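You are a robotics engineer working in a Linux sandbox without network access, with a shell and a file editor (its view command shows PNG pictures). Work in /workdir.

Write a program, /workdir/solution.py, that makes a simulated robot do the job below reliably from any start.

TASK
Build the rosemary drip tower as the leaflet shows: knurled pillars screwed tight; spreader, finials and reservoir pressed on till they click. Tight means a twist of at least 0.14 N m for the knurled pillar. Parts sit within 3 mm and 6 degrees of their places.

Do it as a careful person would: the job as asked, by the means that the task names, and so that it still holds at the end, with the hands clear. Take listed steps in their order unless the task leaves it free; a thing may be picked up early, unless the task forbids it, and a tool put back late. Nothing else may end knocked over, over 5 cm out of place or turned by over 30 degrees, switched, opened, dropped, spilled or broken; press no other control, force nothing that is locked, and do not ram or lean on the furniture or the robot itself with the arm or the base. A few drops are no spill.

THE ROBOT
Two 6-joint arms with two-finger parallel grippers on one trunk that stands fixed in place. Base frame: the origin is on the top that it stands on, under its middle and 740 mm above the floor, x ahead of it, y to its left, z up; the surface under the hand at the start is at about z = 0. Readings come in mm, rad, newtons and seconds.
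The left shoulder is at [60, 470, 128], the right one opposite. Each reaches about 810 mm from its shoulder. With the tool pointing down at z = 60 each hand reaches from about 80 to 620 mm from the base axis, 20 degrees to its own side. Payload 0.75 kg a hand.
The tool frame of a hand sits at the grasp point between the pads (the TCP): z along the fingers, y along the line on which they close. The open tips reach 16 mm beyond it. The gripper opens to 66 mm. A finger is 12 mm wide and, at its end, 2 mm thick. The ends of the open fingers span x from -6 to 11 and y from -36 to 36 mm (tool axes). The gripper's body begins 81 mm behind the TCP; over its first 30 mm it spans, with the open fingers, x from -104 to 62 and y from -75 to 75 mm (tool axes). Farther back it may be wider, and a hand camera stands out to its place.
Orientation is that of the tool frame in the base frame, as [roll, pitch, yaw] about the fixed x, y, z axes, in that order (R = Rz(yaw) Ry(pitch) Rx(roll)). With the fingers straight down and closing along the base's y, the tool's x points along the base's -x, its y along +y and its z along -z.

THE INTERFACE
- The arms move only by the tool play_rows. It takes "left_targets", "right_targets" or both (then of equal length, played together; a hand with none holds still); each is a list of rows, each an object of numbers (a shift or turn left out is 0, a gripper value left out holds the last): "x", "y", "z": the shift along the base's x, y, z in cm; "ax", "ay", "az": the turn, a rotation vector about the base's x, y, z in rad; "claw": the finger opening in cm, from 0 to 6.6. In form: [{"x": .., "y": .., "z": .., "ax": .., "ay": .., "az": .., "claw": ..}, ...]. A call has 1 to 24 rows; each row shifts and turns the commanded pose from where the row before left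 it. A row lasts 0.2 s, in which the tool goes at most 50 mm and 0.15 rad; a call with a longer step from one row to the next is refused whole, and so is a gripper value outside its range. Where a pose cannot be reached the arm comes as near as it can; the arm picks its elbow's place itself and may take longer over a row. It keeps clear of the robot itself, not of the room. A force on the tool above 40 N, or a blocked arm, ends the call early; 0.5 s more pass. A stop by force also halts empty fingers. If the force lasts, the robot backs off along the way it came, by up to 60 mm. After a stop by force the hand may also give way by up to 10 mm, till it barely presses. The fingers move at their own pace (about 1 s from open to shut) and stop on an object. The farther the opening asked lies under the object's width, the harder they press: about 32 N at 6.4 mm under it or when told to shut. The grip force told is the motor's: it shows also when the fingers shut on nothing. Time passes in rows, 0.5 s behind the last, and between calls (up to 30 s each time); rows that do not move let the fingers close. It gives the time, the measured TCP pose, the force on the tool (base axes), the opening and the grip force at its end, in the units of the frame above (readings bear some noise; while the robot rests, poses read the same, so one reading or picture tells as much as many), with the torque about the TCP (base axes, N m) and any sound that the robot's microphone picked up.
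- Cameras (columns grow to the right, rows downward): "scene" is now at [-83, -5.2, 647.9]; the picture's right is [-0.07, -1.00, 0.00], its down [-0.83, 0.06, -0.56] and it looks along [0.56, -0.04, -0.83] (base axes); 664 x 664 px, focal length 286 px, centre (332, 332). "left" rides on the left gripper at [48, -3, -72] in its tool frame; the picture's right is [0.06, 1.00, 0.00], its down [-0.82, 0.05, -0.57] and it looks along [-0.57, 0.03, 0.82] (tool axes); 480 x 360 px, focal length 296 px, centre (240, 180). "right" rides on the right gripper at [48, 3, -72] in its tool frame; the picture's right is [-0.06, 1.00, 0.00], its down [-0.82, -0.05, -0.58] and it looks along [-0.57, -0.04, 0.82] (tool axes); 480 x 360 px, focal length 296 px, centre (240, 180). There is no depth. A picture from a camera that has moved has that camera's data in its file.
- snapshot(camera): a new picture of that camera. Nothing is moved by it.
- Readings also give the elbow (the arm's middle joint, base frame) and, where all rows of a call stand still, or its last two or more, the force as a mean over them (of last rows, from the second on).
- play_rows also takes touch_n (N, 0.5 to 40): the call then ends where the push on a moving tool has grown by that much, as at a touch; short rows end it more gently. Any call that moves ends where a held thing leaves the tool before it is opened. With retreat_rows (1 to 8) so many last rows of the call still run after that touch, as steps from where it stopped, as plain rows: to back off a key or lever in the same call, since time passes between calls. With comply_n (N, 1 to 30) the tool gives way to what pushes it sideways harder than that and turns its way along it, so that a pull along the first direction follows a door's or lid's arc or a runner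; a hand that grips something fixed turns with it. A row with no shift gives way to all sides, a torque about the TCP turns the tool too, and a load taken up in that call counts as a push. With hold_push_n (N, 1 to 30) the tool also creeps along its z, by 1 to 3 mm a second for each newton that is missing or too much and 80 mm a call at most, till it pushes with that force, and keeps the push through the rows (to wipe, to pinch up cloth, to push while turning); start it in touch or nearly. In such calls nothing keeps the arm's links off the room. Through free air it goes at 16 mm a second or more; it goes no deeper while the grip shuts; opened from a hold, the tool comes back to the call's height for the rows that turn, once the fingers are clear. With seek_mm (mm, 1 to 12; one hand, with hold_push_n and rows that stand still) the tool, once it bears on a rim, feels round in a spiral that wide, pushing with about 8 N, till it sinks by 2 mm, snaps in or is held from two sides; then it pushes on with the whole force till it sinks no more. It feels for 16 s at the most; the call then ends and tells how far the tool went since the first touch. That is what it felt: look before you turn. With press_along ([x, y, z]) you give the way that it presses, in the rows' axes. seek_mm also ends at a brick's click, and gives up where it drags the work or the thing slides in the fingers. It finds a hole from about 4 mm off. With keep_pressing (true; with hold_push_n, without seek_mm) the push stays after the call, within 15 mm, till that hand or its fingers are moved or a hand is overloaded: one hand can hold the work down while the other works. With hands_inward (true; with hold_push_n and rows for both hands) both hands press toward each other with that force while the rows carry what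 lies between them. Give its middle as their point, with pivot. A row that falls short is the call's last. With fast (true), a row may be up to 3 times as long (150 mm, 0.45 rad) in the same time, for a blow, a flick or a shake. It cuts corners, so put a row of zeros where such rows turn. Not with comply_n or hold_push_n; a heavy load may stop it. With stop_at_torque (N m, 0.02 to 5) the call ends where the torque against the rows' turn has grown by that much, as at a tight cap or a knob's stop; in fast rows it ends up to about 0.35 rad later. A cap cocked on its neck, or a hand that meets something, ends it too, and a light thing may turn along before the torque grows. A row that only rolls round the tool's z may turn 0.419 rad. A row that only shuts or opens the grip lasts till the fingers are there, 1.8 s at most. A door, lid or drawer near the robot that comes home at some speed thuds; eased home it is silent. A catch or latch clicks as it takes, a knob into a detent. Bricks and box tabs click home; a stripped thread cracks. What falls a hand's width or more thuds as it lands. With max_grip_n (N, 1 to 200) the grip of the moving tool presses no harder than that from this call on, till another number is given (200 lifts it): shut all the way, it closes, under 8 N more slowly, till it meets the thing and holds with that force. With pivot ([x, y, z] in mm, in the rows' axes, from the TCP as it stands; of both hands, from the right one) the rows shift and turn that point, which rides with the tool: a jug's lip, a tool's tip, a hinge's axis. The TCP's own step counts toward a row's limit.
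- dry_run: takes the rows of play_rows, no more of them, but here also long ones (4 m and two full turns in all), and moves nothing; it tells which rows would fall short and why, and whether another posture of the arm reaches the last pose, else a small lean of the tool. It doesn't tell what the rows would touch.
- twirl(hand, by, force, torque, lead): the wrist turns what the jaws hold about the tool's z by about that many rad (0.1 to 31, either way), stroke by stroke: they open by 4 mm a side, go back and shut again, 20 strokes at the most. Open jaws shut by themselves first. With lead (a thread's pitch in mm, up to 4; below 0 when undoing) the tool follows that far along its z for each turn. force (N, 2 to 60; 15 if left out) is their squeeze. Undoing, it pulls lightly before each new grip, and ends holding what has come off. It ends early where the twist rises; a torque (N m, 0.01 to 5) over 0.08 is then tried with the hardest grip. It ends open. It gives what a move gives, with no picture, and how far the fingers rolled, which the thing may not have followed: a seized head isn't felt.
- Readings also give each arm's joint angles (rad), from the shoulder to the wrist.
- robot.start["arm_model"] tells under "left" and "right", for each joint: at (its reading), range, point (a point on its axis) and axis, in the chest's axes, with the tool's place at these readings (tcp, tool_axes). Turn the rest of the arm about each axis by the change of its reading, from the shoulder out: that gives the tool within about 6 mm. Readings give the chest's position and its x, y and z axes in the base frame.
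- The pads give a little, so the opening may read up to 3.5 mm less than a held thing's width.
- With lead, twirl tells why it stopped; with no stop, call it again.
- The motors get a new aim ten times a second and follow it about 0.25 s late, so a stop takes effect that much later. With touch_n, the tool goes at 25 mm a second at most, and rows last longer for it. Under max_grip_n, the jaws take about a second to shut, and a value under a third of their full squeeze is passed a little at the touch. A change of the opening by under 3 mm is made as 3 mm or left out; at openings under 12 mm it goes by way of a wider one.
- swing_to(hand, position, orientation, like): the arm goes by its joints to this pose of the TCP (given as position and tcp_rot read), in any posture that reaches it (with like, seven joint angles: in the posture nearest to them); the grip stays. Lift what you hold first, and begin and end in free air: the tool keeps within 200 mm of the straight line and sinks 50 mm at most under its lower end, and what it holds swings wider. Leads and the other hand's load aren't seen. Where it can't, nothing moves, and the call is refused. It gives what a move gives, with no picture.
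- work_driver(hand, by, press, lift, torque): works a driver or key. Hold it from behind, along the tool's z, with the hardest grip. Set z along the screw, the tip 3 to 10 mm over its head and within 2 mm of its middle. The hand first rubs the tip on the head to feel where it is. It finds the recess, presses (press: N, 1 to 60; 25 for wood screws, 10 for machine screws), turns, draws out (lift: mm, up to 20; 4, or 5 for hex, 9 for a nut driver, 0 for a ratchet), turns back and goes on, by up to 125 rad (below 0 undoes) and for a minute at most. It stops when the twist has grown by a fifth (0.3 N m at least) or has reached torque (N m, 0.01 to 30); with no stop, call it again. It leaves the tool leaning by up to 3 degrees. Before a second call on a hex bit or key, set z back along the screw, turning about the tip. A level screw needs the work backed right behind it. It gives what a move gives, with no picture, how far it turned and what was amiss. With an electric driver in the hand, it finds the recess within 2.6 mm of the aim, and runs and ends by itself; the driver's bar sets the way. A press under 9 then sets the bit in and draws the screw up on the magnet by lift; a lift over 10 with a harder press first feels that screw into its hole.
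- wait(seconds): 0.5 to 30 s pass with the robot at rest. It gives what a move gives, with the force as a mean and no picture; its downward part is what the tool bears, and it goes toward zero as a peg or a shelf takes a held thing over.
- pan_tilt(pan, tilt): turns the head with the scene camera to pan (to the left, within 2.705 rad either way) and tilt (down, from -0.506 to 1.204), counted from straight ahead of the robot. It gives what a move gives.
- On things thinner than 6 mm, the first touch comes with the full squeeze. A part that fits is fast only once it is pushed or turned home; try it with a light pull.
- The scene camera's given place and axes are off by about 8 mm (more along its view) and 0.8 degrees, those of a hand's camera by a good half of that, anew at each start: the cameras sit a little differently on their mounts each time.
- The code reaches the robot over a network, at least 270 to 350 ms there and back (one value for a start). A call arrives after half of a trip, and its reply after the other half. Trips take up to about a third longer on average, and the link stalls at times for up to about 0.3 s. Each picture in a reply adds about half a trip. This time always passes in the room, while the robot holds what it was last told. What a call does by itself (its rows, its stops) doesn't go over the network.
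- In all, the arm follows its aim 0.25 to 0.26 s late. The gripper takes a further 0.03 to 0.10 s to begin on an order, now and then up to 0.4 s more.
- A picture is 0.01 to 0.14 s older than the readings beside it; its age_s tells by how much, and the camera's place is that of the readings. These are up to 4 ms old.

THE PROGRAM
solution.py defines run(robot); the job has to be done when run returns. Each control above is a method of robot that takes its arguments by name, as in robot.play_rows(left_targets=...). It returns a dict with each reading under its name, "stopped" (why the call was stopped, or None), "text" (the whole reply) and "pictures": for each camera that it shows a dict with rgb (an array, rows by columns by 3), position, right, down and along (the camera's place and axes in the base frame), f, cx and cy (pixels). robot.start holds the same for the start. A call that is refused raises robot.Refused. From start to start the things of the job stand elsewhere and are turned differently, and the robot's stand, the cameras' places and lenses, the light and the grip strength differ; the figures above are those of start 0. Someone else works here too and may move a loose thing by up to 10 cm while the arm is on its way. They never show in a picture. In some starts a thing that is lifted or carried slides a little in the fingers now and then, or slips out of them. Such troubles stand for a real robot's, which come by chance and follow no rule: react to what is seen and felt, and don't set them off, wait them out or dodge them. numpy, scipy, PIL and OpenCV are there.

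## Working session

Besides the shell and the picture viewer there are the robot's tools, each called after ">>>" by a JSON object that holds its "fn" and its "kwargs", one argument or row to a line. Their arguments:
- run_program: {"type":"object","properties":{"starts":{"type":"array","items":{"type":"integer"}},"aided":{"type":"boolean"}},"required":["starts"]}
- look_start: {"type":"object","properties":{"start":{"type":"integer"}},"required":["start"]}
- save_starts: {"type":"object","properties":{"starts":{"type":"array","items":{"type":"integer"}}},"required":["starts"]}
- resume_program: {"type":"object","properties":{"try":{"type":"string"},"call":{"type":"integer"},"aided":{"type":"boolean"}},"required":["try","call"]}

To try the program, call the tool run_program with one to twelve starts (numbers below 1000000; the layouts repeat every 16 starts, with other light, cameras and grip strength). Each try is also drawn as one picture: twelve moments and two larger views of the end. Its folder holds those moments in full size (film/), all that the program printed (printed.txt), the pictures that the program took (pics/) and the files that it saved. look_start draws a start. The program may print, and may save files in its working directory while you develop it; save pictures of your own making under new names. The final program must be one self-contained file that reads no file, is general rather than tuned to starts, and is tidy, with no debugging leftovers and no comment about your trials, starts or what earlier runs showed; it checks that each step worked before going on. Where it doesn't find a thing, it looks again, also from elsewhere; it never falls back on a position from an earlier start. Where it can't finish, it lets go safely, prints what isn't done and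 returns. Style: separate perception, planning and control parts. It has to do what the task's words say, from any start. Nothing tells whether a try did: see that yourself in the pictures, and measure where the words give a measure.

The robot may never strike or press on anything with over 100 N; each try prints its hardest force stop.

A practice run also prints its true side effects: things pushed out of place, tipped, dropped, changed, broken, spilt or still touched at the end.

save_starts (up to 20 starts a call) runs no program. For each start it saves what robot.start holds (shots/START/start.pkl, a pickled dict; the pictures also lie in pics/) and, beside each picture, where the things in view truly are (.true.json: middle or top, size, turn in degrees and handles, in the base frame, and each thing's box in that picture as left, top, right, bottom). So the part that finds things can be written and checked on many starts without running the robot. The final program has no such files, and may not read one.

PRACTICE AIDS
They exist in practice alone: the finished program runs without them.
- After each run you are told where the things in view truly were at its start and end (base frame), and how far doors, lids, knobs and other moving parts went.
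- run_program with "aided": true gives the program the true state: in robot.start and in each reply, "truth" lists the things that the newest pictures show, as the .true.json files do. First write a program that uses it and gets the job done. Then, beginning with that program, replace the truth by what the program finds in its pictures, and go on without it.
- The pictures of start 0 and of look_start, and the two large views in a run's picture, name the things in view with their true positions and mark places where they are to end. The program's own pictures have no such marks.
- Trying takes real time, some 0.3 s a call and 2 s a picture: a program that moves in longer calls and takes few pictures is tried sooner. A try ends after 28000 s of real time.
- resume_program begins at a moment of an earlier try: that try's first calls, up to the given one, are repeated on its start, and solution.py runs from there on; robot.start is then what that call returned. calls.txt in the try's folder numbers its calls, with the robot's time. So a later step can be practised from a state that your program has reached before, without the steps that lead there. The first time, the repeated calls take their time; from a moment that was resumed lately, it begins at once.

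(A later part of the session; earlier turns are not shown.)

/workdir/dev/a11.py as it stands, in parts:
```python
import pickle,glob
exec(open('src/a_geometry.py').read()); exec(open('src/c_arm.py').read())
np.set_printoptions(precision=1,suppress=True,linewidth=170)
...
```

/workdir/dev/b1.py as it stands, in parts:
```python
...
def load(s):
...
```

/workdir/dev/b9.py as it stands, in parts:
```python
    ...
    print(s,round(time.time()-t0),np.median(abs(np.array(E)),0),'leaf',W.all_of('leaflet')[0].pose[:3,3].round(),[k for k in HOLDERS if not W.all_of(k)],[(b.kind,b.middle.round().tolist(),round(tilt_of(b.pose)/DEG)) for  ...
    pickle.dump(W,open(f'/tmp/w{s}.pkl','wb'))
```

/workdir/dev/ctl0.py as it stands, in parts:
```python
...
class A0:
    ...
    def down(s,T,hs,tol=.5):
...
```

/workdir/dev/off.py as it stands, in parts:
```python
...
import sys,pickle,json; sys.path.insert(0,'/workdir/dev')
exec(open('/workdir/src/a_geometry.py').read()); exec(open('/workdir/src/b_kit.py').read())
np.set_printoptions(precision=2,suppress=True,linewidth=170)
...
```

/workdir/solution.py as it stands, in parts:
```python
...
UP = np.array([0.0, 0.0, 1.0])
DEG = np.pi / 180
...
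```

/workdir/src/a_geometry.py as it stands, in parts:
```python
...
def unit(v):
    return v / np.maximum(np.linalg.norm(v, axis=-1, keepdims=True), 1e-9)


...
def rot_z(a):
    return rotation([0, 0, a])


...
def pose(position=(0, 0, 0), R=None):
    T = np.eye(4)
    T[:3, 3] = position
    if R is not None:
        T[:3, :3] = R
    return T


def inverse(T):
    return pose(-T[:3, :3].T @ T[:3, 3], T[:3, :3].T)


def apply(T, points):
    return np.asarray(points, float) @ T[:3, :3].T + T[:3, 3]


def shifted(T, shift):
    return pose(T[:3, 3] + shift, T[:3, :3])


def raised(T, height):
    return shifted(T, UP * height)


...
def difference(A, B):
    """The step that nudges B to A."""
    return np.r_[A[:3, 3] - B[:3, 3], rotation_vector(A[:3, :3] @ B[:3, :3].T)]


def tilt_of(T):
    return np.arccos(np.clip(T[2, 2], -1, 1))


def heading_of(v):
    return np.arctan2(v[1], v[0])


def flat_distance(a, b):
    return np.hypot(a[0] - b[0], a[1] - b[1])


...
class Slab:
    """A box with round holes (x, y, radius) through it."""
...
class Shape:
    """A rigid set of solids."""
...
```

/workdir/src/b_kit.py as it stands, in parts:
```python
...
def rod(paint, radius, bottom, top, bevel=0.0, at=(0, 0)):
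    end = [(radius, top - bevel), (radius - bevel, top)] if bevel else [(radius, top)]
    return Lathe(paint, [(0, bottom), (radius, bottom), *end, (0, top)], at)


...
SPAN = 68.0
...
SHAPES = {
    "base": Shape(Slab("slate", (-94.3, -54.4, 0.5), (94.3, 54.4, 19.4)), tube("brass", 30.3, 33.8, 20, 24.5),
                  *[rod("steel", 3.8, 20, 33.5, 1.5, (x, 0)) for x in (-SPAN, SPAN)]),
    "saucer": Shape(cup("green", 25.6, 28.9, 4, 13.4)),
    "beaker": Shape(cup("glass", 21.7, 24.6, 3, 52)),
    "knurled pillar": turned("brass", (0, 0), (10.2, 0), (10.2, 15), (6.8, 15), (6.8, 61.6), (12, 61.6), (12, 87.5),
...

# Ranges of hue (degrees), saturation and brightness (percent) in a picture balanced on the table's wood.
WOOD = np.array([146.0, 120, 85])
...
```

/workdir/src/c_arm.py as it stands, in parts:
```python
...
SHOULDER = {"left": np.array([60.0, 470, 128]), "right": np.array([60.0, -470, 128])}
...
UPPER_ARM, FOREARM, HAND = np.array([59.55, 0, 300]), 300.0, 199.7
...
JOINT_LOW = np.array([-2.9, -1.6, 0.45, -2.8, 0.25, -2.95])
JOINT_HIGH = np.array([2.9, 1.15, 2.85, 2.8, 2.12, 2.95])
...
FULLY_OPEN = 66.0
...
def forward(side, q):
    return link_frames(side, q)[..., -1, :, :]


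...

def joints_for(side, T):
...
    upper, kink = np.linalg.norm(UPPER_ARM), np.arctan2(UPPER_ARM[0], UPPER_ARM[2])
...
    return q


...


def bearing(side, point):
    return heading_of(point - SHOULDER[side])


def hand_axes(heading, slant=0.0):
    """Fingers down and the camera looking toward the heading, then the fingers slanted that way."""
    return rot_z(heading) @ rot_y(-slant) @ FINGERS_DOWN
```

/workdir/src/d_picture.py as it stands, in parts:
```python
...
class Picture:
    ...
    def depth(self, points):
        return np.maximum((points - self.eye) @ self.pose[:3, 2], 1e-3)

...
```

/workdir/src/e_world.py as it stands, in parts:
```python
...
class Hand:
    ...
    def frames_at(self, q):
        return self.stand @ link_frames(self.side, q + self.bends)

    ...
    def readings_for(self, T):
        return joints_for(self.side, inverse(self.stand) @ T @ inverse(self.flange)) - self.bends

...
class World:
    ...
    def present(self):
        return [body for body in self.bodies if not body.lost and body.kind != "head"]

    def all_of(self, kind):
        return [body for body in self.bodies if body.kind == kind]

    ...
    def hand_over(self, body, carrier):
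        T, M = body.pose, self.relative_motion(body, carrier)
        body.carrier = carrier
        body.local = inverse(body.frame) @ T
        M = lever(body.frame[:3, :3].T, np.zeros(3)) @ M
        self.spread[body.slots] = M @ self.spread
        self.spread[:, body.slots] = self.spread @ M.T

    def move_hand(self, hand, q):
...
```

View /tmp/m.jpg

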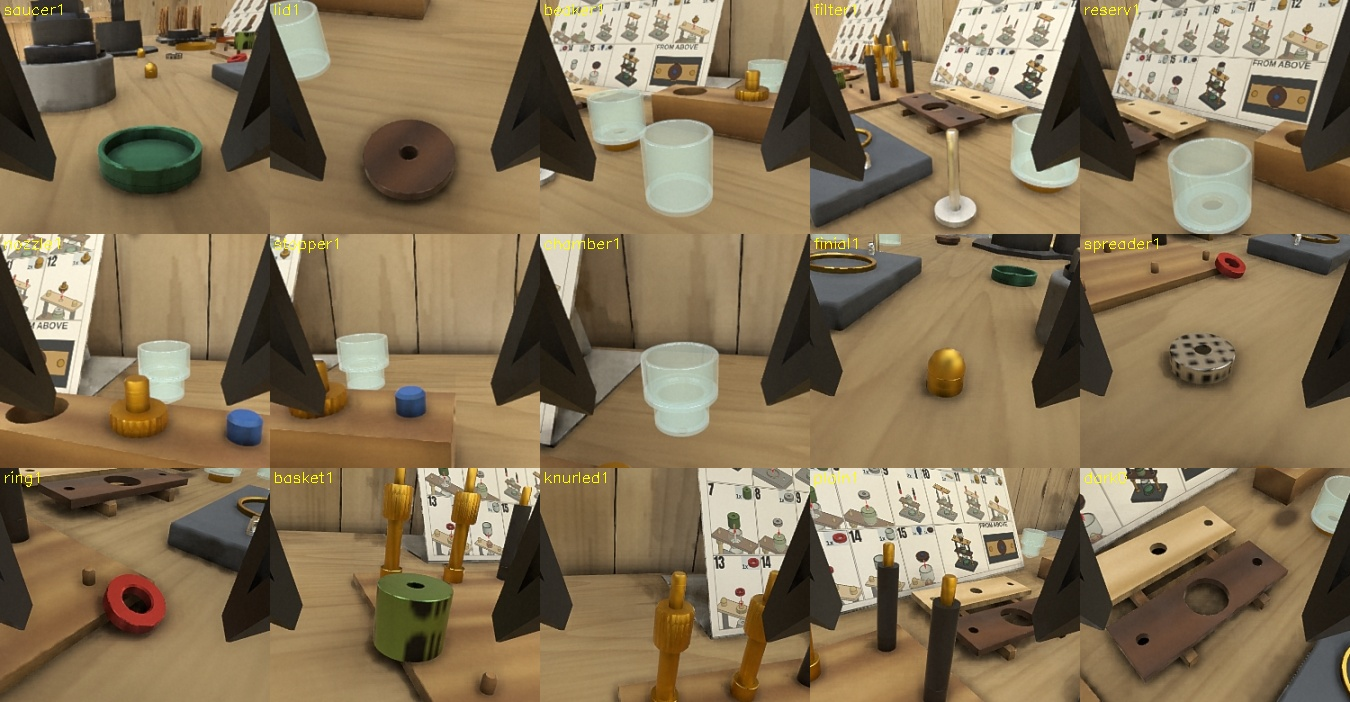

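View /tmp/m2.jpg

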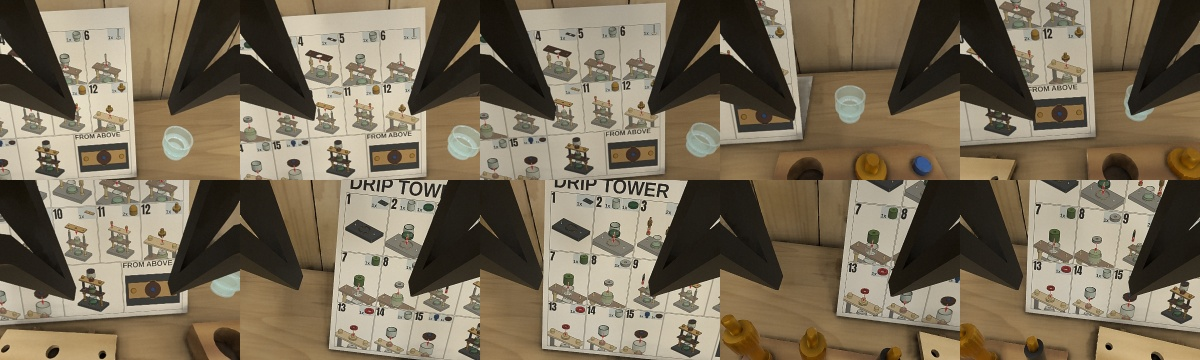

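```bash
cd /workdir
python3 - <<'E'
import re
s=open('src/c_arm.py').read()
a=s.index('def joints_for'); b=s.index('def bearing')
s=s[:a]+'''def joints_for(side, T):
    """The joint angles, elbow up, that bring the tool to each pose or as near as the arm's length allows."""
    x, y, z = np.moveaxis(T[..., :3, 3] - T[..., :3, 2] * HAND - SHOULDER[side], -1, 0)
    upper, kink = np.linalg.norm(UPPER_ARM), np.arctan2(UPPER_ARM[0], UPPER_ARM[2])
    bend = np.arccos(np.clip((x * x + y * y + z * z - upper ** 2 - FOREARM ** 2) / (2 * upper * FOREARM), -1, 1))
    lean = np.arctan2(np.hypot(x, y), z) - kink - np.arctan2(FOREARM * np.sin(bend), upper + FOREARM * np.cos(bend))
    q = np.stack([np.arctan2(y, x), lean, bend + kink, 0 * x, 0 * x, 0 * x], -1)
    M = np.swapaxes(forward(side, q)[..., :3, :3], -1, -2) @ T[..., :3, :3]
    q[..., 3] = np.arctan2(M[..., 1, 2], M[..., 0, 2])
    q[..., 4] = np.arccos(np.clip(M[..., 2, 2], -1, 1))
    q[..., 5] = np.arctan2(M[..., 2, 1], -M[..., 2, 0])
    return q


def leeway(q):
    """How far each joint is from its nearer limit."""
    return np.minimum(q - JOINT_LOW, JOINT_HIGH - q)


'''+s[b:]
open('src/c_arm.py','w').write(s)
E
cat runs/012_start0/calls.txt | head -8; python3 - <<'E'
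import pickle
L=pickle.load(open('/workdir/runs/012_start0/log.pkl','rb'))
o=L[0]['read']; print([(j['range']) for j in o['arm_model']['left']['joints']] if 'joints' in o['arm_model']['left'] else o['arm_model']['left'])
print(L[3]['read'].keys()); print(L[3]['read']['text'][:900]); print(L[3]['truth'][:1])
E
cat dev/e6.py; cat runs/010_start0/printed.txt | cut -c1-220 | tail -25
```

```text
1 5.6 s play_rows
2 8.1 s play_rows
3 13.1 s play_rows
4 13.5 s snapshot
5 15.8 s play_rows
6 16.2 s snapshot
7 18.7 s play_rows
8 19.1 s snapshot
{'at': [0.97302, 0.65467, 0.0, 0.63425, 0.00157, 1.87047, 0.96691], 'range': [[-3.05433, 3.05433], [-1.81514, 1.22173], [0.0, 0.0], [0.03491, 3.10669], [-3.05433, 3.05433], [-1.8326, 2.19911], [-3.05433, 3.05433]], 'point': [[60.0, 470.0, -48.0], [60.0, 470.0, 0.0], [60.0, 470.0, 0.0], [189.4, 280.0, 201.8], [297.5, 121.2, 257.4], [351.6, 41.8, 285.2], [350.4, 43.2, 180.5]], 'axis': [[0.0, 0.0, -1.0], [0.8266, 0.5628, 0.0], [0.0, 0.0, 0.0], [0.8266, 0.5628, 0.0], [-0.5406, 0.794, -0.2781], [0.8269, 0.5624, -0.0016], [0.0113, -0.0138, 0.9998]], 'slides': [False, False, False, False, False, False, False], 'tcp': [349.4, 44.5, 85.5], 'tool_axes': [[-0.9999, 0.0057, 0.0105], [0.0058, 0.9999, 0.0137], [-0.0105, 0.0138, -0.9999]]}
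dict_keys(['stopped', 'text', 'clock', 'left_position', 'left_tcp_rot', 'left_wrist_force', 'left_torque', 'left_width', 'left_grasp_force', 'left_joint angles', 'left_elbow', 'right_position', 'right_tcp_rot', 'right_wrist_force', 'right_torque', 'right_width', 'right_grasp_force', 'right_joint angles', 'right_elbow', "left joints allow a turn about the tool's z of", 'chest position', 'chest axes', 'head pan, tilt', 'truth', 'pictures'])
clock: 18.7
left_position: [298.9, 372.1, 197.8]
left_tcp_rot: [3.14, -0.452, 2.77]
left_wrist_force: [8.3, -2.3, 0.8]
left_torque: [0.01, -0.1, -0.04]
left_width: 66.0
left_grasp_force: 0.0
left_joint angles: [0.386, -0.031, 0.0, 1.777, 0.005, 1.848, 0.012]
left_elbow: [106.1, 451.0, 429.8]
right_position: [301.4, -470.7, 296.6]
right_tcp_rot: [3.13, 0.002, 3.138]
right_wrist_force: [6.2, -0.6, 3.4]
right_torque: [0.1, -0.14, 0.02]
right_width: 66.0
right_grasp_force: 0.1
right_joint angles: [-0.014, -0.365, 0.0, 1.71, 0.012, 1.794, -0.007]
right_elbow: [8.9, -469.1, 430.0]
left joints allow a turn about the tool's z of: [2.967, -2.967]
chest position: [0.0, -0.1, 128.1]
chest axes: [[1.0, 0.0, 0.0], [0.0, 1.0, 0.0], [0.0, 0.0, 1.0]]
head pan, tilt: [-0.068, 0.974]
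[{'name': 'tower base', 'centre': [237.0, -35.0, 17.0], 'size': [190.0, 110.0, 33.0], 'yaw': 91.0, 'tilt': 0, 'foot_top_z': [0.0, 33.0]}]
def run(robot):
    L=A0(robot,'left'); R=A0(robot,'right')
    L.go(at('left',[300,470,280]))
    def side(A,tag,p,turn=0,back=45,slant=.85,low=30):
        T=at(A.side,p,slant,turn,0); al=T[:3,:3]@[-.574,0,.818]; T=shifted(T,-al*back); T[2,3]=max(T[2,3],low)
        U=T.copy(); U[2,3]=170; A.go(U); A.go(raised(T,10),True); A.go(T); A.snap(tag,('reservoir','spread') if tag in('reserv','spreader') else None); A.go(U,True)
    side(R,'chamber',(565,-304,30),.55); side(R,'reserv',(357,-205,30),.15); side(R,'filter',(272,-185,35),.1); side(R,'lid',(217,-426,12),1.1,back=50,slant=.7)
    side(R,'saucer',(69,-165,10),.5,slant=.6)
    for tag,p,w in (('nozzle',(451,-316,62),32),('stopper',(451,-376,48),36)):
        G=at('right',p); R.go(raised(G,90)); R.snap('rack'); R.claw(w); R.down(G,[50,20,5,0]); R.claw(0); R.go(raised(G,35),True,6); R.go(raised(G,130),True); R.snap(tag+'held')
        R.go(at('right',[250,-40,150])); T=at('left',[250,-40,135],.96,0,0); L.go(shifted(T,-T[:3,:3]@[-.574,0,.818]*170)); L.go(shifted(T,-T[:3,:3]@[-.574,0,.818]*110)); L.snap(tag,tag[:0]); L.go(at('left',[250,300,250],.4))
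        R.go(raised(G,130)); R.down(G,[60,35,24]); R.push(G,8,14); R.claw(w); R.go(raised(G,130),True)
    R.go(at('right',[300,-470,280]))
    side(L,'spreader',(176,286,8),.5,slant=.5,back=30);side(L,'finial',(102,93,11),0,slant=.7,back=30)
    side(L,'knurled',(440,286,75),.3,back=50); side(L,'plain',(361,148,65),0,back=50)
    L.go(at('left',[300,470,280])); L.snap('scene',cam='scene')
    dump()
back [237.6  35.6 104.9] F [  6.8 -16.8   0.3] slack [-0.1 -8.   4.  -1.5 -2.   0.5] w 36.0
claw 24.1 31.5
-0.01(106.9,-12) 0.00(107.2,-9) 0.01(106.8,-12) -0.01(105.2,-8) -0.01(105.3,-5) -0.03(105.3,-9) 95.6 23.8
    s0 tower base [236.0, -35.0, 17.0] 91.0 0 [0.0, 33.0] [190.0, 110.0, 33.0]
    s0 knurled pillar [440.0, 286.0, 63.0] -92.0 0 [8.0, 118.0] [25.0, 25.0, 110.0]
claw 36.0 0.0
back [237.1  35.8 107.3] F [  8.  -16.4   0.1] slack [-1.   2.1 -1.1  1.5  0.7 -0.5] w 36.0
claw 23.5 32.4
0.01(107.1,-6) 0.00(107.1,-3) 0.03(107.3,-3) 0.00(107.5,-1) 0.03(107.2,3) 0.02(106.7,-0) 123.3 23.5
    s1 tower base [234.0, -37.0, 17.0] 92.0 0 [0.0, 33.0] [190.0, 110.0, 33.0]
    s1 knurled pillar [440.0, 286.0, 63.0] -92.0 0 [8.0, 118.0] [25.0, 25.0, 110.0]
claw 35.7 0.0
back [236.8  35.2 106.5] F [  6.8 -17.3   0.4] slack [-0.9  1.7 -3.2  1.5  2.  -0.5] w 35.7
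claw 24.1 31.7
-0.03(107.7,-5) 0.00(106.9,0) 0.01(107.1,-3) 0.03(106.9,0) 0.06(106.8,2) 0.06(106.3,2) 151.3 23.8
    s2 tower base [237.0, -35.0, 17.0] 90.0 0 [0.0, 33.0] [190.0, 110.0, 33.0]
    s2 knurled pillar [440.0, 286.0, 63.0] -92.0 0 [8.0, 118.0] [25.0, 25.0, 110.0]
claw 35.7 0.1
back [237.7  35.8 106.2] F [  7.5 -16.    1. ] slack [-1.  -0.4 -1.   1.5  1.9  0.3] w 35.7
claw 24.1 32.4
  ! [('stopped', 'stopped in row 6 (left hand): the held thing left the tool; the commanded pose is now the measured one'), ('stopped in row 6 (left hand)', 'the held thing left the tool; the commanded pose is now the me
0.03(108.0,-3) 0.04(107.2,-7) 0.01(106.5,-4) 0.18(106.6,1) 0.14(106.7,-1) -0.01(109.0,-1) 178.8 0.0
    s3 tower base [246.0, -39.0, 17.0] 86.0 0 [0.0, 33.0] [190.0, 110.0, 33.0]
    s3 knurled pillar [440.0, 286.0, 63.0] -92.0 0 [8.0, 118.0] [25.0, 25.0, 110.0]
claw 50.3 0.1
```

```bash
cd /workdir && python3 - <<'E'
s=open('src/b_kit.py').read()
s=s.replace('''# Ranges of hue''','''
@dataclass(frozen=True)
class Step:
    """A part goes on its host with its foot at a height above the host's; the two engage over the last depth."""
    kind: str
    host: str
    height: float
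    depth: float
    fit: str = "loose"
    count: int = 1


STEPS = (Step("saucer", "base", 20, 4.5), Step("beaker", "saucer", 4, 9.5),
         Step("knurled pillar", "base", 20, 13.5, "screw", 2), Step("dark shelf", "knurled pillar", 88.5, 22),
         Step("chamber", "dark shelf", -24.6, 32.5), Step("filter", "chamber", 13, 22), Step("basket", "filter", 22, 48),
         Step("spreader", "filter", 59.3, 10.5, "click"), Step("plain pillar", "knurled pillar", 96.5, 14, count=2),
         Step("pale shelf", "plain pillar", 82, 18), Step("finial", "plain pillar", 90, 10, "click", 2),
         Step("nozzle", "pale shelf", -10, 18), Step("ring", "nozzle", 28, 19.5),
         Step("reservoir", "nozzle", 36, 11.5, "click"), Step("lid", "reservoir", 48, 7), Step("stopper", "lid", 3.3, 12))

# Where a part can be held: its width there, the place along it, and the height that the fingertips reach down to.
SHELF_HOLDS = [(55.8, x, -3) for x in (0, -27, 27, -62, 62)]
HOLDS = {"saucer": [(57.8, 0, 6.5)], "beaker": [(49.2, 0, 30)], "knurled pillar": [(24, 0, 66), (13.6, 0, 32)],
         "dark shelf": SHELF_HOLDS, "chamber": [(52.2, 0, 40)], "filter": [(8, 0, 52)], "basket": [(42.8, 0, 29.5)],
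         "spreader": [(35.8, 0, 2.8)], "plain pillar": [(17.8, 0, 55), (17.8, 0, 32)], "pale shelf": SHELF_HOLDS,
         "finial": [(18.7, 0, 3)], "nozzle": [(14.6, 0, 31)], "ring": [(31.9, 0, 2)], "reservoir": [(56, 0, 28)],
         "lid": [(56, 0, 8.8)], "stopper": [(17.8, 0, 14.5)]}

# Ranges of hue''')
open('src/b_kit.py','w').write(s)
E
cat > src/h_plan.py <<'E'
# ======================================================================================
# Planning: free room, routes and grips
# ======================================================================================

# The point between the pads, in the tool frame, that a held part's axis passes through.
PINCH = np.array([3.3, 0, 11])
CAMERA = np.array([48.0, 0, -72])
# A finger's cross sections: z, least and greatest x, inner and outer y.
FINGER_SECTIONS = np.array([(-72, -22, 22, 7, 27), (-56, -27, 27, 7, 27), (-30, -19, 20, 4, 23),
                            (-5, -9, 12.5, 1, 12), (16, -1.6, 8.3, 0, 2)])
# Balls (x, y, z, radius) around the gripper's rail, camera, bracket and motor.
GRIPPER_BALLS = np.array([*[(x, y, -90, 21) for x in (-6, 6) for y in range(-60, 61, 20)], (50, 0, -75, 20),
                          (36, 0, -100, 24), (-50, 0, -118, 28), (-80, -6, -115, 28), (-80, 6, -115, 28),
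                          (-70, 0, -142, 28), *[(0, 0, z, 38) for z in (-125, -160, -200)]], float)
BULKIER = {"leaflet": Shape(Slab("paper", (-5, -218, 0), (160, 218, 305))),
           "pole": Shape(rod("grey", 58, 0, 80), rod("grey", 42, 80, 660))}
WALL_BEHIND_LEAFLET = 175
AMPLE, ROUTE_MARGIN, STAND_OFF = 40.0, 22.0, 55.0


class Impossible(Exception):
    """There is no way to do a step."""


@functools.cache
def hand_balls(opening):
    balls = []
    for z in (16, 13, 9, 4, -2, -9, -17, -26, -36, -47, -59):
        low, high, inner, outer = (np.interp(z, FINGER_SECTIONS[:, 0], column) for column in FINGER_SECTIONS.T[1:])
        section = [(0, inner), (0.5, inner), (1, inner), (0.25, outer), (0.75, outer)]
        balls += [(low + share * (high - low), sign * (y + opening / 2), z, (16 - z) / 16)
                  for share, y in section for sign in (-1, 1)]
    return np.vstack([balls, GRIPPER_BALLS])


@functools.cache
def part_balls(kind):
    shape = SHAPES[kind]
    axes = [np.linspace(low + 3, high - 3, int((high - low) / 11) + 2) for low, high in zip(shape.low, shape.high)]
    grid = np.array(list(itertools.product(*axes)))
    distance = shape.distance(grid)
    return np.c_[grid, 0 * distance + 5][abs(distance + 2) < 6]


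def forearm_points(frames):
    return frames[..., 2, None, :3, 3] + np.linspace(0, FOREARM, 7)[:, None] * frames[..., 2, None, :3, 2]


class Room:
    """Tells how near a hand, with what it carries, comes to the things around it."""

    def __init__(self, world, hand, opening, load=None, but=()):
        self.hand, self.balls = hand, hand_balls(round(opening))
        if load:
            extra = part_balls(load.kind)
            self.balls = np.vstack([self.balls, np.c_[apply(load.local, extra[:, :3]), extra[:, 3]]])
        self.things = [(BULKIER.get(body.kind, body.shape), inverse(body.pose))
                       for body in world.present() if body is not load and body not in but]
        self.wall = min([body.pose[0, 3] + WALL_BEHIND_LEAFLET for body in world.all_of("leaflet")], default=np.inf)
        other = next(other for other in world.hands.values() if other is not hand)
        self.other_arm = np.vstack([forearm_points(other.frames_at(other.q)), apply(other.pose, [-30 * UP, -110 * UP])])

    def gaps(self, postures):
        """A row for each posture: the gaps to the table, to the wall, to the other arm and to each thing."""
        frames = self.hand.frames_at(postures)
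        tools = frames[:, -1] @ self.hand.flange
        points = self.balls[:, :3] @ np.swapaxes(tools[:, :3, :3], 1, 2) + tools[:, None, :3, 3]
        points = np.concatenate([points, forearm_points(frames)], 1)
        radii = np.broadcast_to(np.r_[self.balls[:, 3], [40] * 7], points.shape[:2])
        bulky = radii[0] > 20
        apart = np.linalg.norm(points[:, bulky, None] - self.other_arm, axis=-1).min(2) - radii[:, bulky] - 90
        columns = [(points[..., 2] - radii).min(1), (self.wall - points[..., 0] - radii).min(1), apart.min(1)]
        for shape, back in self.things:
            local = apply(back, points)
            near = np.all(abs(local - shape.middle) < shape.high - shape.middle + AMPLE + radii[..., None], -1)
            gap = np.full(near.shape, AMPLE)
            if near.any():
                gap[near] = shape.distance(local[near]) - radii[near]
            columns.append(gap.min(1))
        return np.minimum(np.transpose(columns), AMPLE)


def sweep(side, a, b):
    """Roughly how far the hand's farthest point goes between two postures."""
    step = difference(forward(side, a), forward(side, b))
    return np.linalg.norm(step[:3]) + 110 * max(np.linalg.norm(step[3:]), abs(a - b).max())


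def detours(side, q, top):
    """Postures above the given one, and above it but drawn in toward the shoulder."""
    T = forward(side, q)
    inward = unit((SHOULDER[side] - T[:3, 3]) * [1, 1, 0])
    heights = {max(height, T[2, 3]) for height in (top, 130, 190, 260, 340, 400)}
    poses = np.array([shifted(T, inward * draw + UP * (height - T[2, 3])) for height in heights for draw in (0, 90, 220)])
    return np.clip(joints_for(side, poses), JOINT_LOW + 0.1, JOINT_HIGH - 0.05)


def plan_route(room, start, goal):
    """Postures that lead to the goal with a margin to all things, which may narrow toward both ends."""
    side, ends = room.hand.side, np.array([start, goal])
    places, end_gaps = forward(side, ends)[:, :3, 3], room.gaps(ends)
    nodes = [np.vstack([q, detours(side, q, places[:, 2].max())]) for q in ends]

    @functools.cache
    def shortfall(*leg):
        a, b = (nodes[end][k] for end, k in leg)
        postures = np.linspace(a, b, int(sweep(side, a, b) / 22) + 2)
        away = np.linalg.norm(forward(side, postures)[:, None, :3, 3] - places, axis=2)
        wanted = np.minimum((end_gaps - 2 + 0.12 * away[..., None]).min(1), ROUTE_MARGIN)
        return (wanted - room.gaps(postures)).max()

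    def length(pair):
        way = np.array([start, nodes[0][pair[0]], nodes[1][pair[1]], goal])
        return np.linalg.norm(np.diff(way, axis=0) * [4, 4, 3, 2, 2, 1], axis=1).sum() + 0.01 * sum(pair)

    pairs = sorted(itertools.product(*(range(len(group)) for group in nodes)), key=length)
    for allowed in (0, 6, 13):
        for i, j in pairs:
            if all(shortfall(*leg) <= allowed for leg in (((0, 0), (0, i)), ((1, j), (1, 0)), ((0, i), (1, j)))):
                return [nodes[0][i]] * (i > 0) + [nodes[1][j]] * (j > 0) + [goal]
    raise Impossible(f"the {side} hand finds no free way")


def backed(T, distance):
    return T @ pose(-UP * distance)


def strain(q):
    """A cost for postures near the joints' limits or with a twisted wrist; infinite beyond the limits."""
    nearness = np.maximum(1 - leeway(q) / [0.2, 0.1, 0.4, 0.2, 0.4, 0.3], 0) ** 2 * [2, 2, 3, 2, 1.5, 2]
    return np.where(leeway(q).min(-1) > 0, nearness.sum(-1) + 0.4 * q[..., 3] ** 2 + 0.15 * q[..., 5] ** 2, np.inf)


def best_stop(room, tools, lift, stand_off=STAND_OFF):
    """The cost and the pose of the best tool pose that the hand can leave both backward and upward."""
    ways = np.stack([tools, *[backed(tools, stand_off * share) for share in (0.4, 1)], tools, tools], 1)
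    ways[:, 3:, 2, 3] += lift * np.array([0.4, 1])
    postures = room.hand.readings_for(ways)
    costs = np.where(np.ptp(postures, axis=1).max(1) < 1.0, strain(postures).max(1), np.inf)
    fit = np.isfinite(costs)
    if fit.any():
        gaps = room.gaps(postures[fit].reshape(-1, 6)).reshape(fit.sum(), ways.shape[1], -1).min(1)
        costs[fit] += np.where(gaps.min(1) > 0.4, 8 * (np.maximum(1 - gaps / 20, 0) ** 2).sum(1), np.inf)
    return costs.min(), tools[costs.argmin()]


def spins(kind):
    """The turns of a part that leave it looking the same."""
    return np.array([pose(R=rot_z(a * DEG)) for a in range(0, 360, 15 if SHAPES[kind].round else 180)])


@dataclass
class Grip:
    """The tool's pose in the frame of the part that it holds."""
    tool: np.ndarray
    width: float
    cost: float

    @property
    def opening(self):
        return min(self.width + 18, FULLY_OPEN)


@functools.cache
def grips(kind):
    """The ways to hold a part, the handiest first: upright, near its middle, with its foot in the camera's view."""
    found = []
    for (width, along, lowest), degrees in itertools.product(HOLDS[kind], (-75, -50, -30, -15, 0, 12, 24, 33, 41, 48, 55, 75)):
        slant = degrees * DEG
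        tool = pose((along, 0, lowest + 5 * (abs(np.sin(slant)) + np.cos(slant))), hand_axes(0, slant)) @ pose(-PINCH)
        foot = apply(inverse(tool), (along, 0, 0)) - CAMERA
        unseen = np.clip(12 - np.arctan2(-foot[0], foot[2]) / DEG, 0, 15) / 5
        found.append(Grip(tool, width, ((degrees - 8) / 26) ** 2 + (along / 27) ** 2 + unseen))
    return sorted(found, key=lambda grip: grip.cost)


@dataclass
class Carry:
    """A hand, its grip, and the tool's poses where it takes a part and where it sets it down."""
    hand: Hand
    grip: Grip
    pick: np.ndarray
    place: np.ndarray
    cost: float


PICK_LIFT = 35.0


def plan_carry(world, body, start, seat, lift, shunned=()):
    """The best way to take a part from the start to the seat in one hand, or None. Shunned picks are left out."""
    best, limit = None, np.inf
    for grip, hand in itertools.product(grips(body.kind), world.hands.values()):
        if grip.cost >= limit:
            break
        room = Room(world, hand, grip.opening, but=[body])
        picks = start @ spins(body.kind) @ grip.tool
        picks = picks[[not any(side == hand.side and np.linalg.norm(difference(T, bad) * np.repeat([0.01, 1], 3)) < 0.3
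                               for side, bad in shunned) for T in picks]]
        pick_cost, pick = best_stop(room, picks, PICK_LIFT) if len(picks) else (np.inf, None)
        if grip.cost + pick_cost < limit:
            place_cost, place = best_stop(room, seat @ spins(body.kind) @ grip.tool, lift, 35)
            if grip.cost + pick_cost + place_cost < limit:
                limit = grip.cost + pick_cost + place_cost
                best = Carry(hand, grip, pick, place, limit)
    return best


E
cat > dev/p1.py <<'E'
from lib import *
def seats(W,tower,st):
    H=tower[st.host]
    if st.kind=='knurled pillar':
        p=W.all_of(st.kind)[0].middle
        return sorted([H[0].pose@pose((x,0,st.height)) for x in (-SPAN,SPAN)],key=lambda T:-flat_distance(T[:3,3],p))
    if len(H)>st.count:
        a,b=(apply(h.pose,UP*st.height) for h in H); return [pose((a+b)/2,rot_z(heading_of(b-a)))]
    return [h.pose@pose(UP*st.height) for h in H]
for s in map(int,sys.argv[1:]):
    W=pickle.load(open(f'/tmp/w{s}.pkl','rb')); tower={'base':W.all_of('base')}; t0=time.time(); out=[]
    park={k:h.readings_for(pose((300,SHOULDER[k][1],280),hand_axes(0))) for k,h in W.hands.items()}
    for k,h in W.hands.items(): W.move_hand(h,park[k])
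    for st in STEPS:
        for T in seats(W,tower,st):
            B=[b for b in W.all_of(st.kind) if b.carrier is None]; lift=st.depth+15+27*(st.kind=='filter')
            P=[(plan_carry(W,b,b.pose,T,lift),b) for b in B]; P.sort(key=lambda p:p[0].cost if p[0] else 1e9); c,b=P[0]
            if c:
                h=c.hand; r=''
                try:
                    r+=str(len(plan_route(Room(W,h,66),park[h.side],h.readings_for(backed(c.pick,55)))))
                    W.move_hand(h,h.readings_for(c.pick)); W.hand_over(b,h)
                    r+=str(len(plan_route(Room(W,h,c.grip.width,b),h.readings_for(raised(c.pick,35)),h.readings_for(raised(c.place,lift)))))
                except Impossible: r+='X'
                W.move_hand(h,park[h.side])
                out.append(f'{st.kind[:4]}:{h.side[0]}{180-tilt_of(c.place)/DEG:.0f}/{c.cost:.0f}/{r}')
            else: out.append(st.kind[:4]+':NONE')
            W.put(b,T,np.zeros((6,6)),tower['base'][0]); tower.setdefault(st.kind,[]).append(b)
    print(s,round(time.time()-t0),*out)
E
cd dev && python3 p1.py 0 1 2 4 5 7 9 10 11 12 14 15
```

```text
0 7 sauc:r12/10/12 beak:r12/0/13 knur:l12/0/22 knur:l12/0/23 dark:r12/6/12 cham:r12/2/13 filt:r12/3/12 bask:l12/5/12 spre:l12/13/12 plai:l24/1/12 plai:l12/0/12 pale:r24/4/12 fini:r12/13/33 fini:l15/15/12 nozz:r12/2/12 ring:l24/15/12 rese:r12/0/12 lid:r24/9/12 stop:r24/16/12
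1 7 sauc:r0/11/12 beak:r12/0/12 knur:l24/1/13 knur:l12/0/23 dark:r12/7/12 cham:r12/2/13 filt:r12/4/13 bask:l12/6/12 spre:r12/12/12 plai:l24/1/12 plai:l12/0/12 pale:r24/8/12 fini:r12/13/22 fini:l12/13/23 nozz:r12/2/13 ring:l24/14/13 rese:r24/1/12 lid:r24/9/12 stop:r24/15/12
2 7 sauc:r0/11/12 beak:r12/0/13 knur:l24/1/23 knur:l12/0/23 dark:r0/6/13 cham:r0/3/12 filt:r12/3/12 bask:l24/5/12 spre:r0/18/22 plai:r12/0/13 plai:l12/0/12 pale:r0/3/12 fini:r24/14/33 fini:l12/16/12 nozz:r12/2/12 ring:l33/14/12 rese:r0/1/12 lid:r12/9/13 stop:r12/14/12
4 7 sauc:r0/11/12 beak:r0/0/12 knur:l12/0/23 knur:l12/0/23 dark:l12/6/13 cham:r12/2/12 filt:r12/3/12 bask:l12/5/13 spre:l12/13/12 plai:l24/1/22 plai:l12/0/12 pale:l12/3/12 fini:r12/13/23 fini:l12/13/23 nozz:r24/3/13 ring:l12/13/12 rese:r24/1/13 lid:r24/9/13 stop:r24/15/12
5 6 sauc:r0/11/12 beak:r15/1/11 knur:l12/0/23 knur:l12/0/23 dark:l12/7/12 cham:r12/3/12 filt:r12/3/12 bask:l12/5/12 spre:l12/14/12 plai:r24/0/22 plai:l12/0/12 pale:r12/4/12 fini:l24/14/13 fini:l12/14/12 nozz:r12/3/12 ring:NONE rese:r12/0/12 lid:r12/9/13 stop:r12/15/12
7 5 sauc:r12/11/12 beak:r12/0/12 knur:l12/0/23 knur:l12/0/23 dark:r12/6/12 cham:r12/2/12 filt:r12/4/12 bask:l0/5/12 spre:l15/14/12 plai:l12/0/12 plai:l12/0/12 pale:l12/3/12 fini:l12/14/13 fini:l24/18/12 nozz:r24/3/12 ring:NONE rese:r24/1/12 lid:r33/10/12 stop:r33/16/12
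9 6 sauc:r0/11/12 beak:l0/0/12 knur:l12/0/23 knur:l12/0/23 dark:l12/7/12 cham:r12/3/12 filt:r33/5/13 bask:l12/5/13 spre:r12/12/12 plai:l24/0/13 plai:l12/0/12 pale:r24/9/12 fini:r24/14/23 fini:l12/14/12 nozz:r24/3/13 ring:NONE rese:r24/0/12 lid:r24/9/12 stop:r33/17/12
10 6 sauc:r12/11/12 beak:r12/0/12 knur:l12/0/22 knur:l12/0/23 dark:l12/7/13 cham:r0/3/12 filt:r0/4/12 bask:l12/5/12 spre:l0/13/12 plai:l24/1/12 plai:l12/0/12 pale:l12/4/13 fini:l24/14/12 fini:l12/16/12 nozz:r12/2/13 ring:NONE rese:r12/0/13 lid:r24/9/12 stop:r24/16/12
11 6 sauc:r12/11/12 beak:r0/0/11 knur:l0/0/13 knur:l0/0/13 dark:l12/7/13 cham:r12/3/13 filt:r12/3/12 bask:l12/5/12 spre:l12/14/12 plai:l12/0/12 plai:l12/0/12 pale:r12/4/13 fini:l12/14/12 fini:l12/14/13 nozz:r12/3/12 ring:l12/12/12 rese:r12/0/12 lid:r24/9/12 stop:NONE
12 6 sauc:r12/10/12 beak:r12/0/12 knur:l0/0/13 knur:l12/0/22 dark:r24/8/13 cham:r0/3/12 filt:r12/3/12 bask:l12/5/12 spre:l12/13/12 plai:l12/0/13 plai:l12/0/22 pale:r12/4/13 fini:l12/15/12 fini:NONE nozz:r12/2/12 ring:l12/13/12 rese:r12/0/12 lid:r33/10/13 stop:r24/15/12
14 6 sauc:r0/11/12 beak:r0/0/12 knur:l24/1/13 knur:l12/0/23 dark:l12/7/12 cham:r12/2/12 filt:r12/3/13 bask:l24/6/13 spre:l12/13/12 plai:l24/2/12 plai:l12/0/12 pale:l24/4/13 fini:l33/16/12 fini:l15/16/12 nozz:r12/2/12 ring:NONE rese:l24/1/12 lid:r12/8/12 stop:r12/15/12
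15 7 sauc:r0/10/12 beak:r12/0/12 knur:l12/0/23 knur:l12/0/23 dark:r12/6/12 cham:r0/3/12 filt:r12/3/12 bask:l12/5/13 spre:r12/13/22 plai:l24/1/22 plai:l12/0/12 pale:r24/3/13 fini:r24/14/23 fini:l12/14/12 nozz:r12/2/13 ring:l12/15/12 rese:r12/1/12 lid:r24/9/12 stop:r24/16/12
```

```bash
cd /workdir
cat dev/e5.py; grep -h '!' runs/0*/printed.txt | cut -c1-420 | sort | uniq | head -12
```

```text
def run(robot):
    A=A0(robot,'right'); A.go(at('right',[420,-470,200],.15))
    def seq(name,rows,n=10,**kw):
        P=[A.g('position')]
        for k in range(n):
            A.take(robot.play_rows(right_targets=rows,**kw)); P.append(A.g('position'))
        P=np.array(P)-P[0]; print(name,A.o['clock']); print(P.T[:,1:])
    seq('y.5',[dict(y=.05)],14)
    seq('y2',[dict(y=.2)])
    seq('zero',[dict(y=0)],6)
    seq('y2 4rows',[dict(y=.05)]*4)
    seq('z-3',[dict(z=-.3)])
    seq('z-3 touch',[dict(z=-.3)],touch_n=30)
    A.claw(0); A.go(at('right',[480,-470,50]))
    for k in range(16):
        A.take(robot.play_rows(right_targets=[dict(z=-.4),{},{},{}])); print(k,A.g('position'),A.g('wrist_force'),A.g('torque')*10,A.q[[1,2,4]]*1000)
        if A.o['stopped']: break
  ! [('fingers rolled', 0.803), ('strokes', 3)]
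  ! [('fingers rolled', 1.292), ('strokes', 3)]
  ! [('fingers rolled', 2.199), ('strokes', 3)]
  ! [('fingers rolled', 2.688), ('strokes', 5)]
  ! [('left hand out of reach, approached as far as the arm can', "row 1 (row 1: the arm can't take that pose from this posture; short by 5.0 mm and 0.0 rad)")]
  ! [('left hand out of reach, approached as far as the arm can', 'row 1 (row 1: the arm would meet the other arm; short by 10.0 mm and 0.017 rad)')]
  ! [('left hand out of reach, approached as far as the arm can', 'row 1 (row 1: the arm would meet the other arm; short by 3.0 mm and 0.0 rad)')]
  ! [('left hand out of reach, approached as far as the arm can', 'row 1 (row 1: the arm would meet the other arm; short by 4.0 mm and 0.0 rad)')]
  ! [('right hand out of reach, approached as far as the arm can', "row 1 (row 1: the arm would meet the robot's body; short by 9.0 mm and 0.0 rad)")]
  ! [('right hand out of reach, approached as far as the arm can', "row 5 (row 5: the arm would meet the robot's body; short by 19.0 mm and 0.0 rad)")]
  ! [('stopped', 'stopped in row 3 (right hand): the force on the tool passed its limit at 46 N (the readings are from after the stop); the commanded pose is now the measured one'), ('stops so far', '1, the hardest at 46 N'), ('stopped in row 3 (right hand)', 'the force on the tool passed its limit at 46 N (the readings are from after the stop); the commanded pose is now the measured one')]
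  ! [('stopped', 'stopped in row 6 (left hand): the held thing left the tool; the commanded pose is now the measured one'), ('stopped in row 6 (left hand)', 'the held thing left the tool; the commanded pose is now the measured one')]
```

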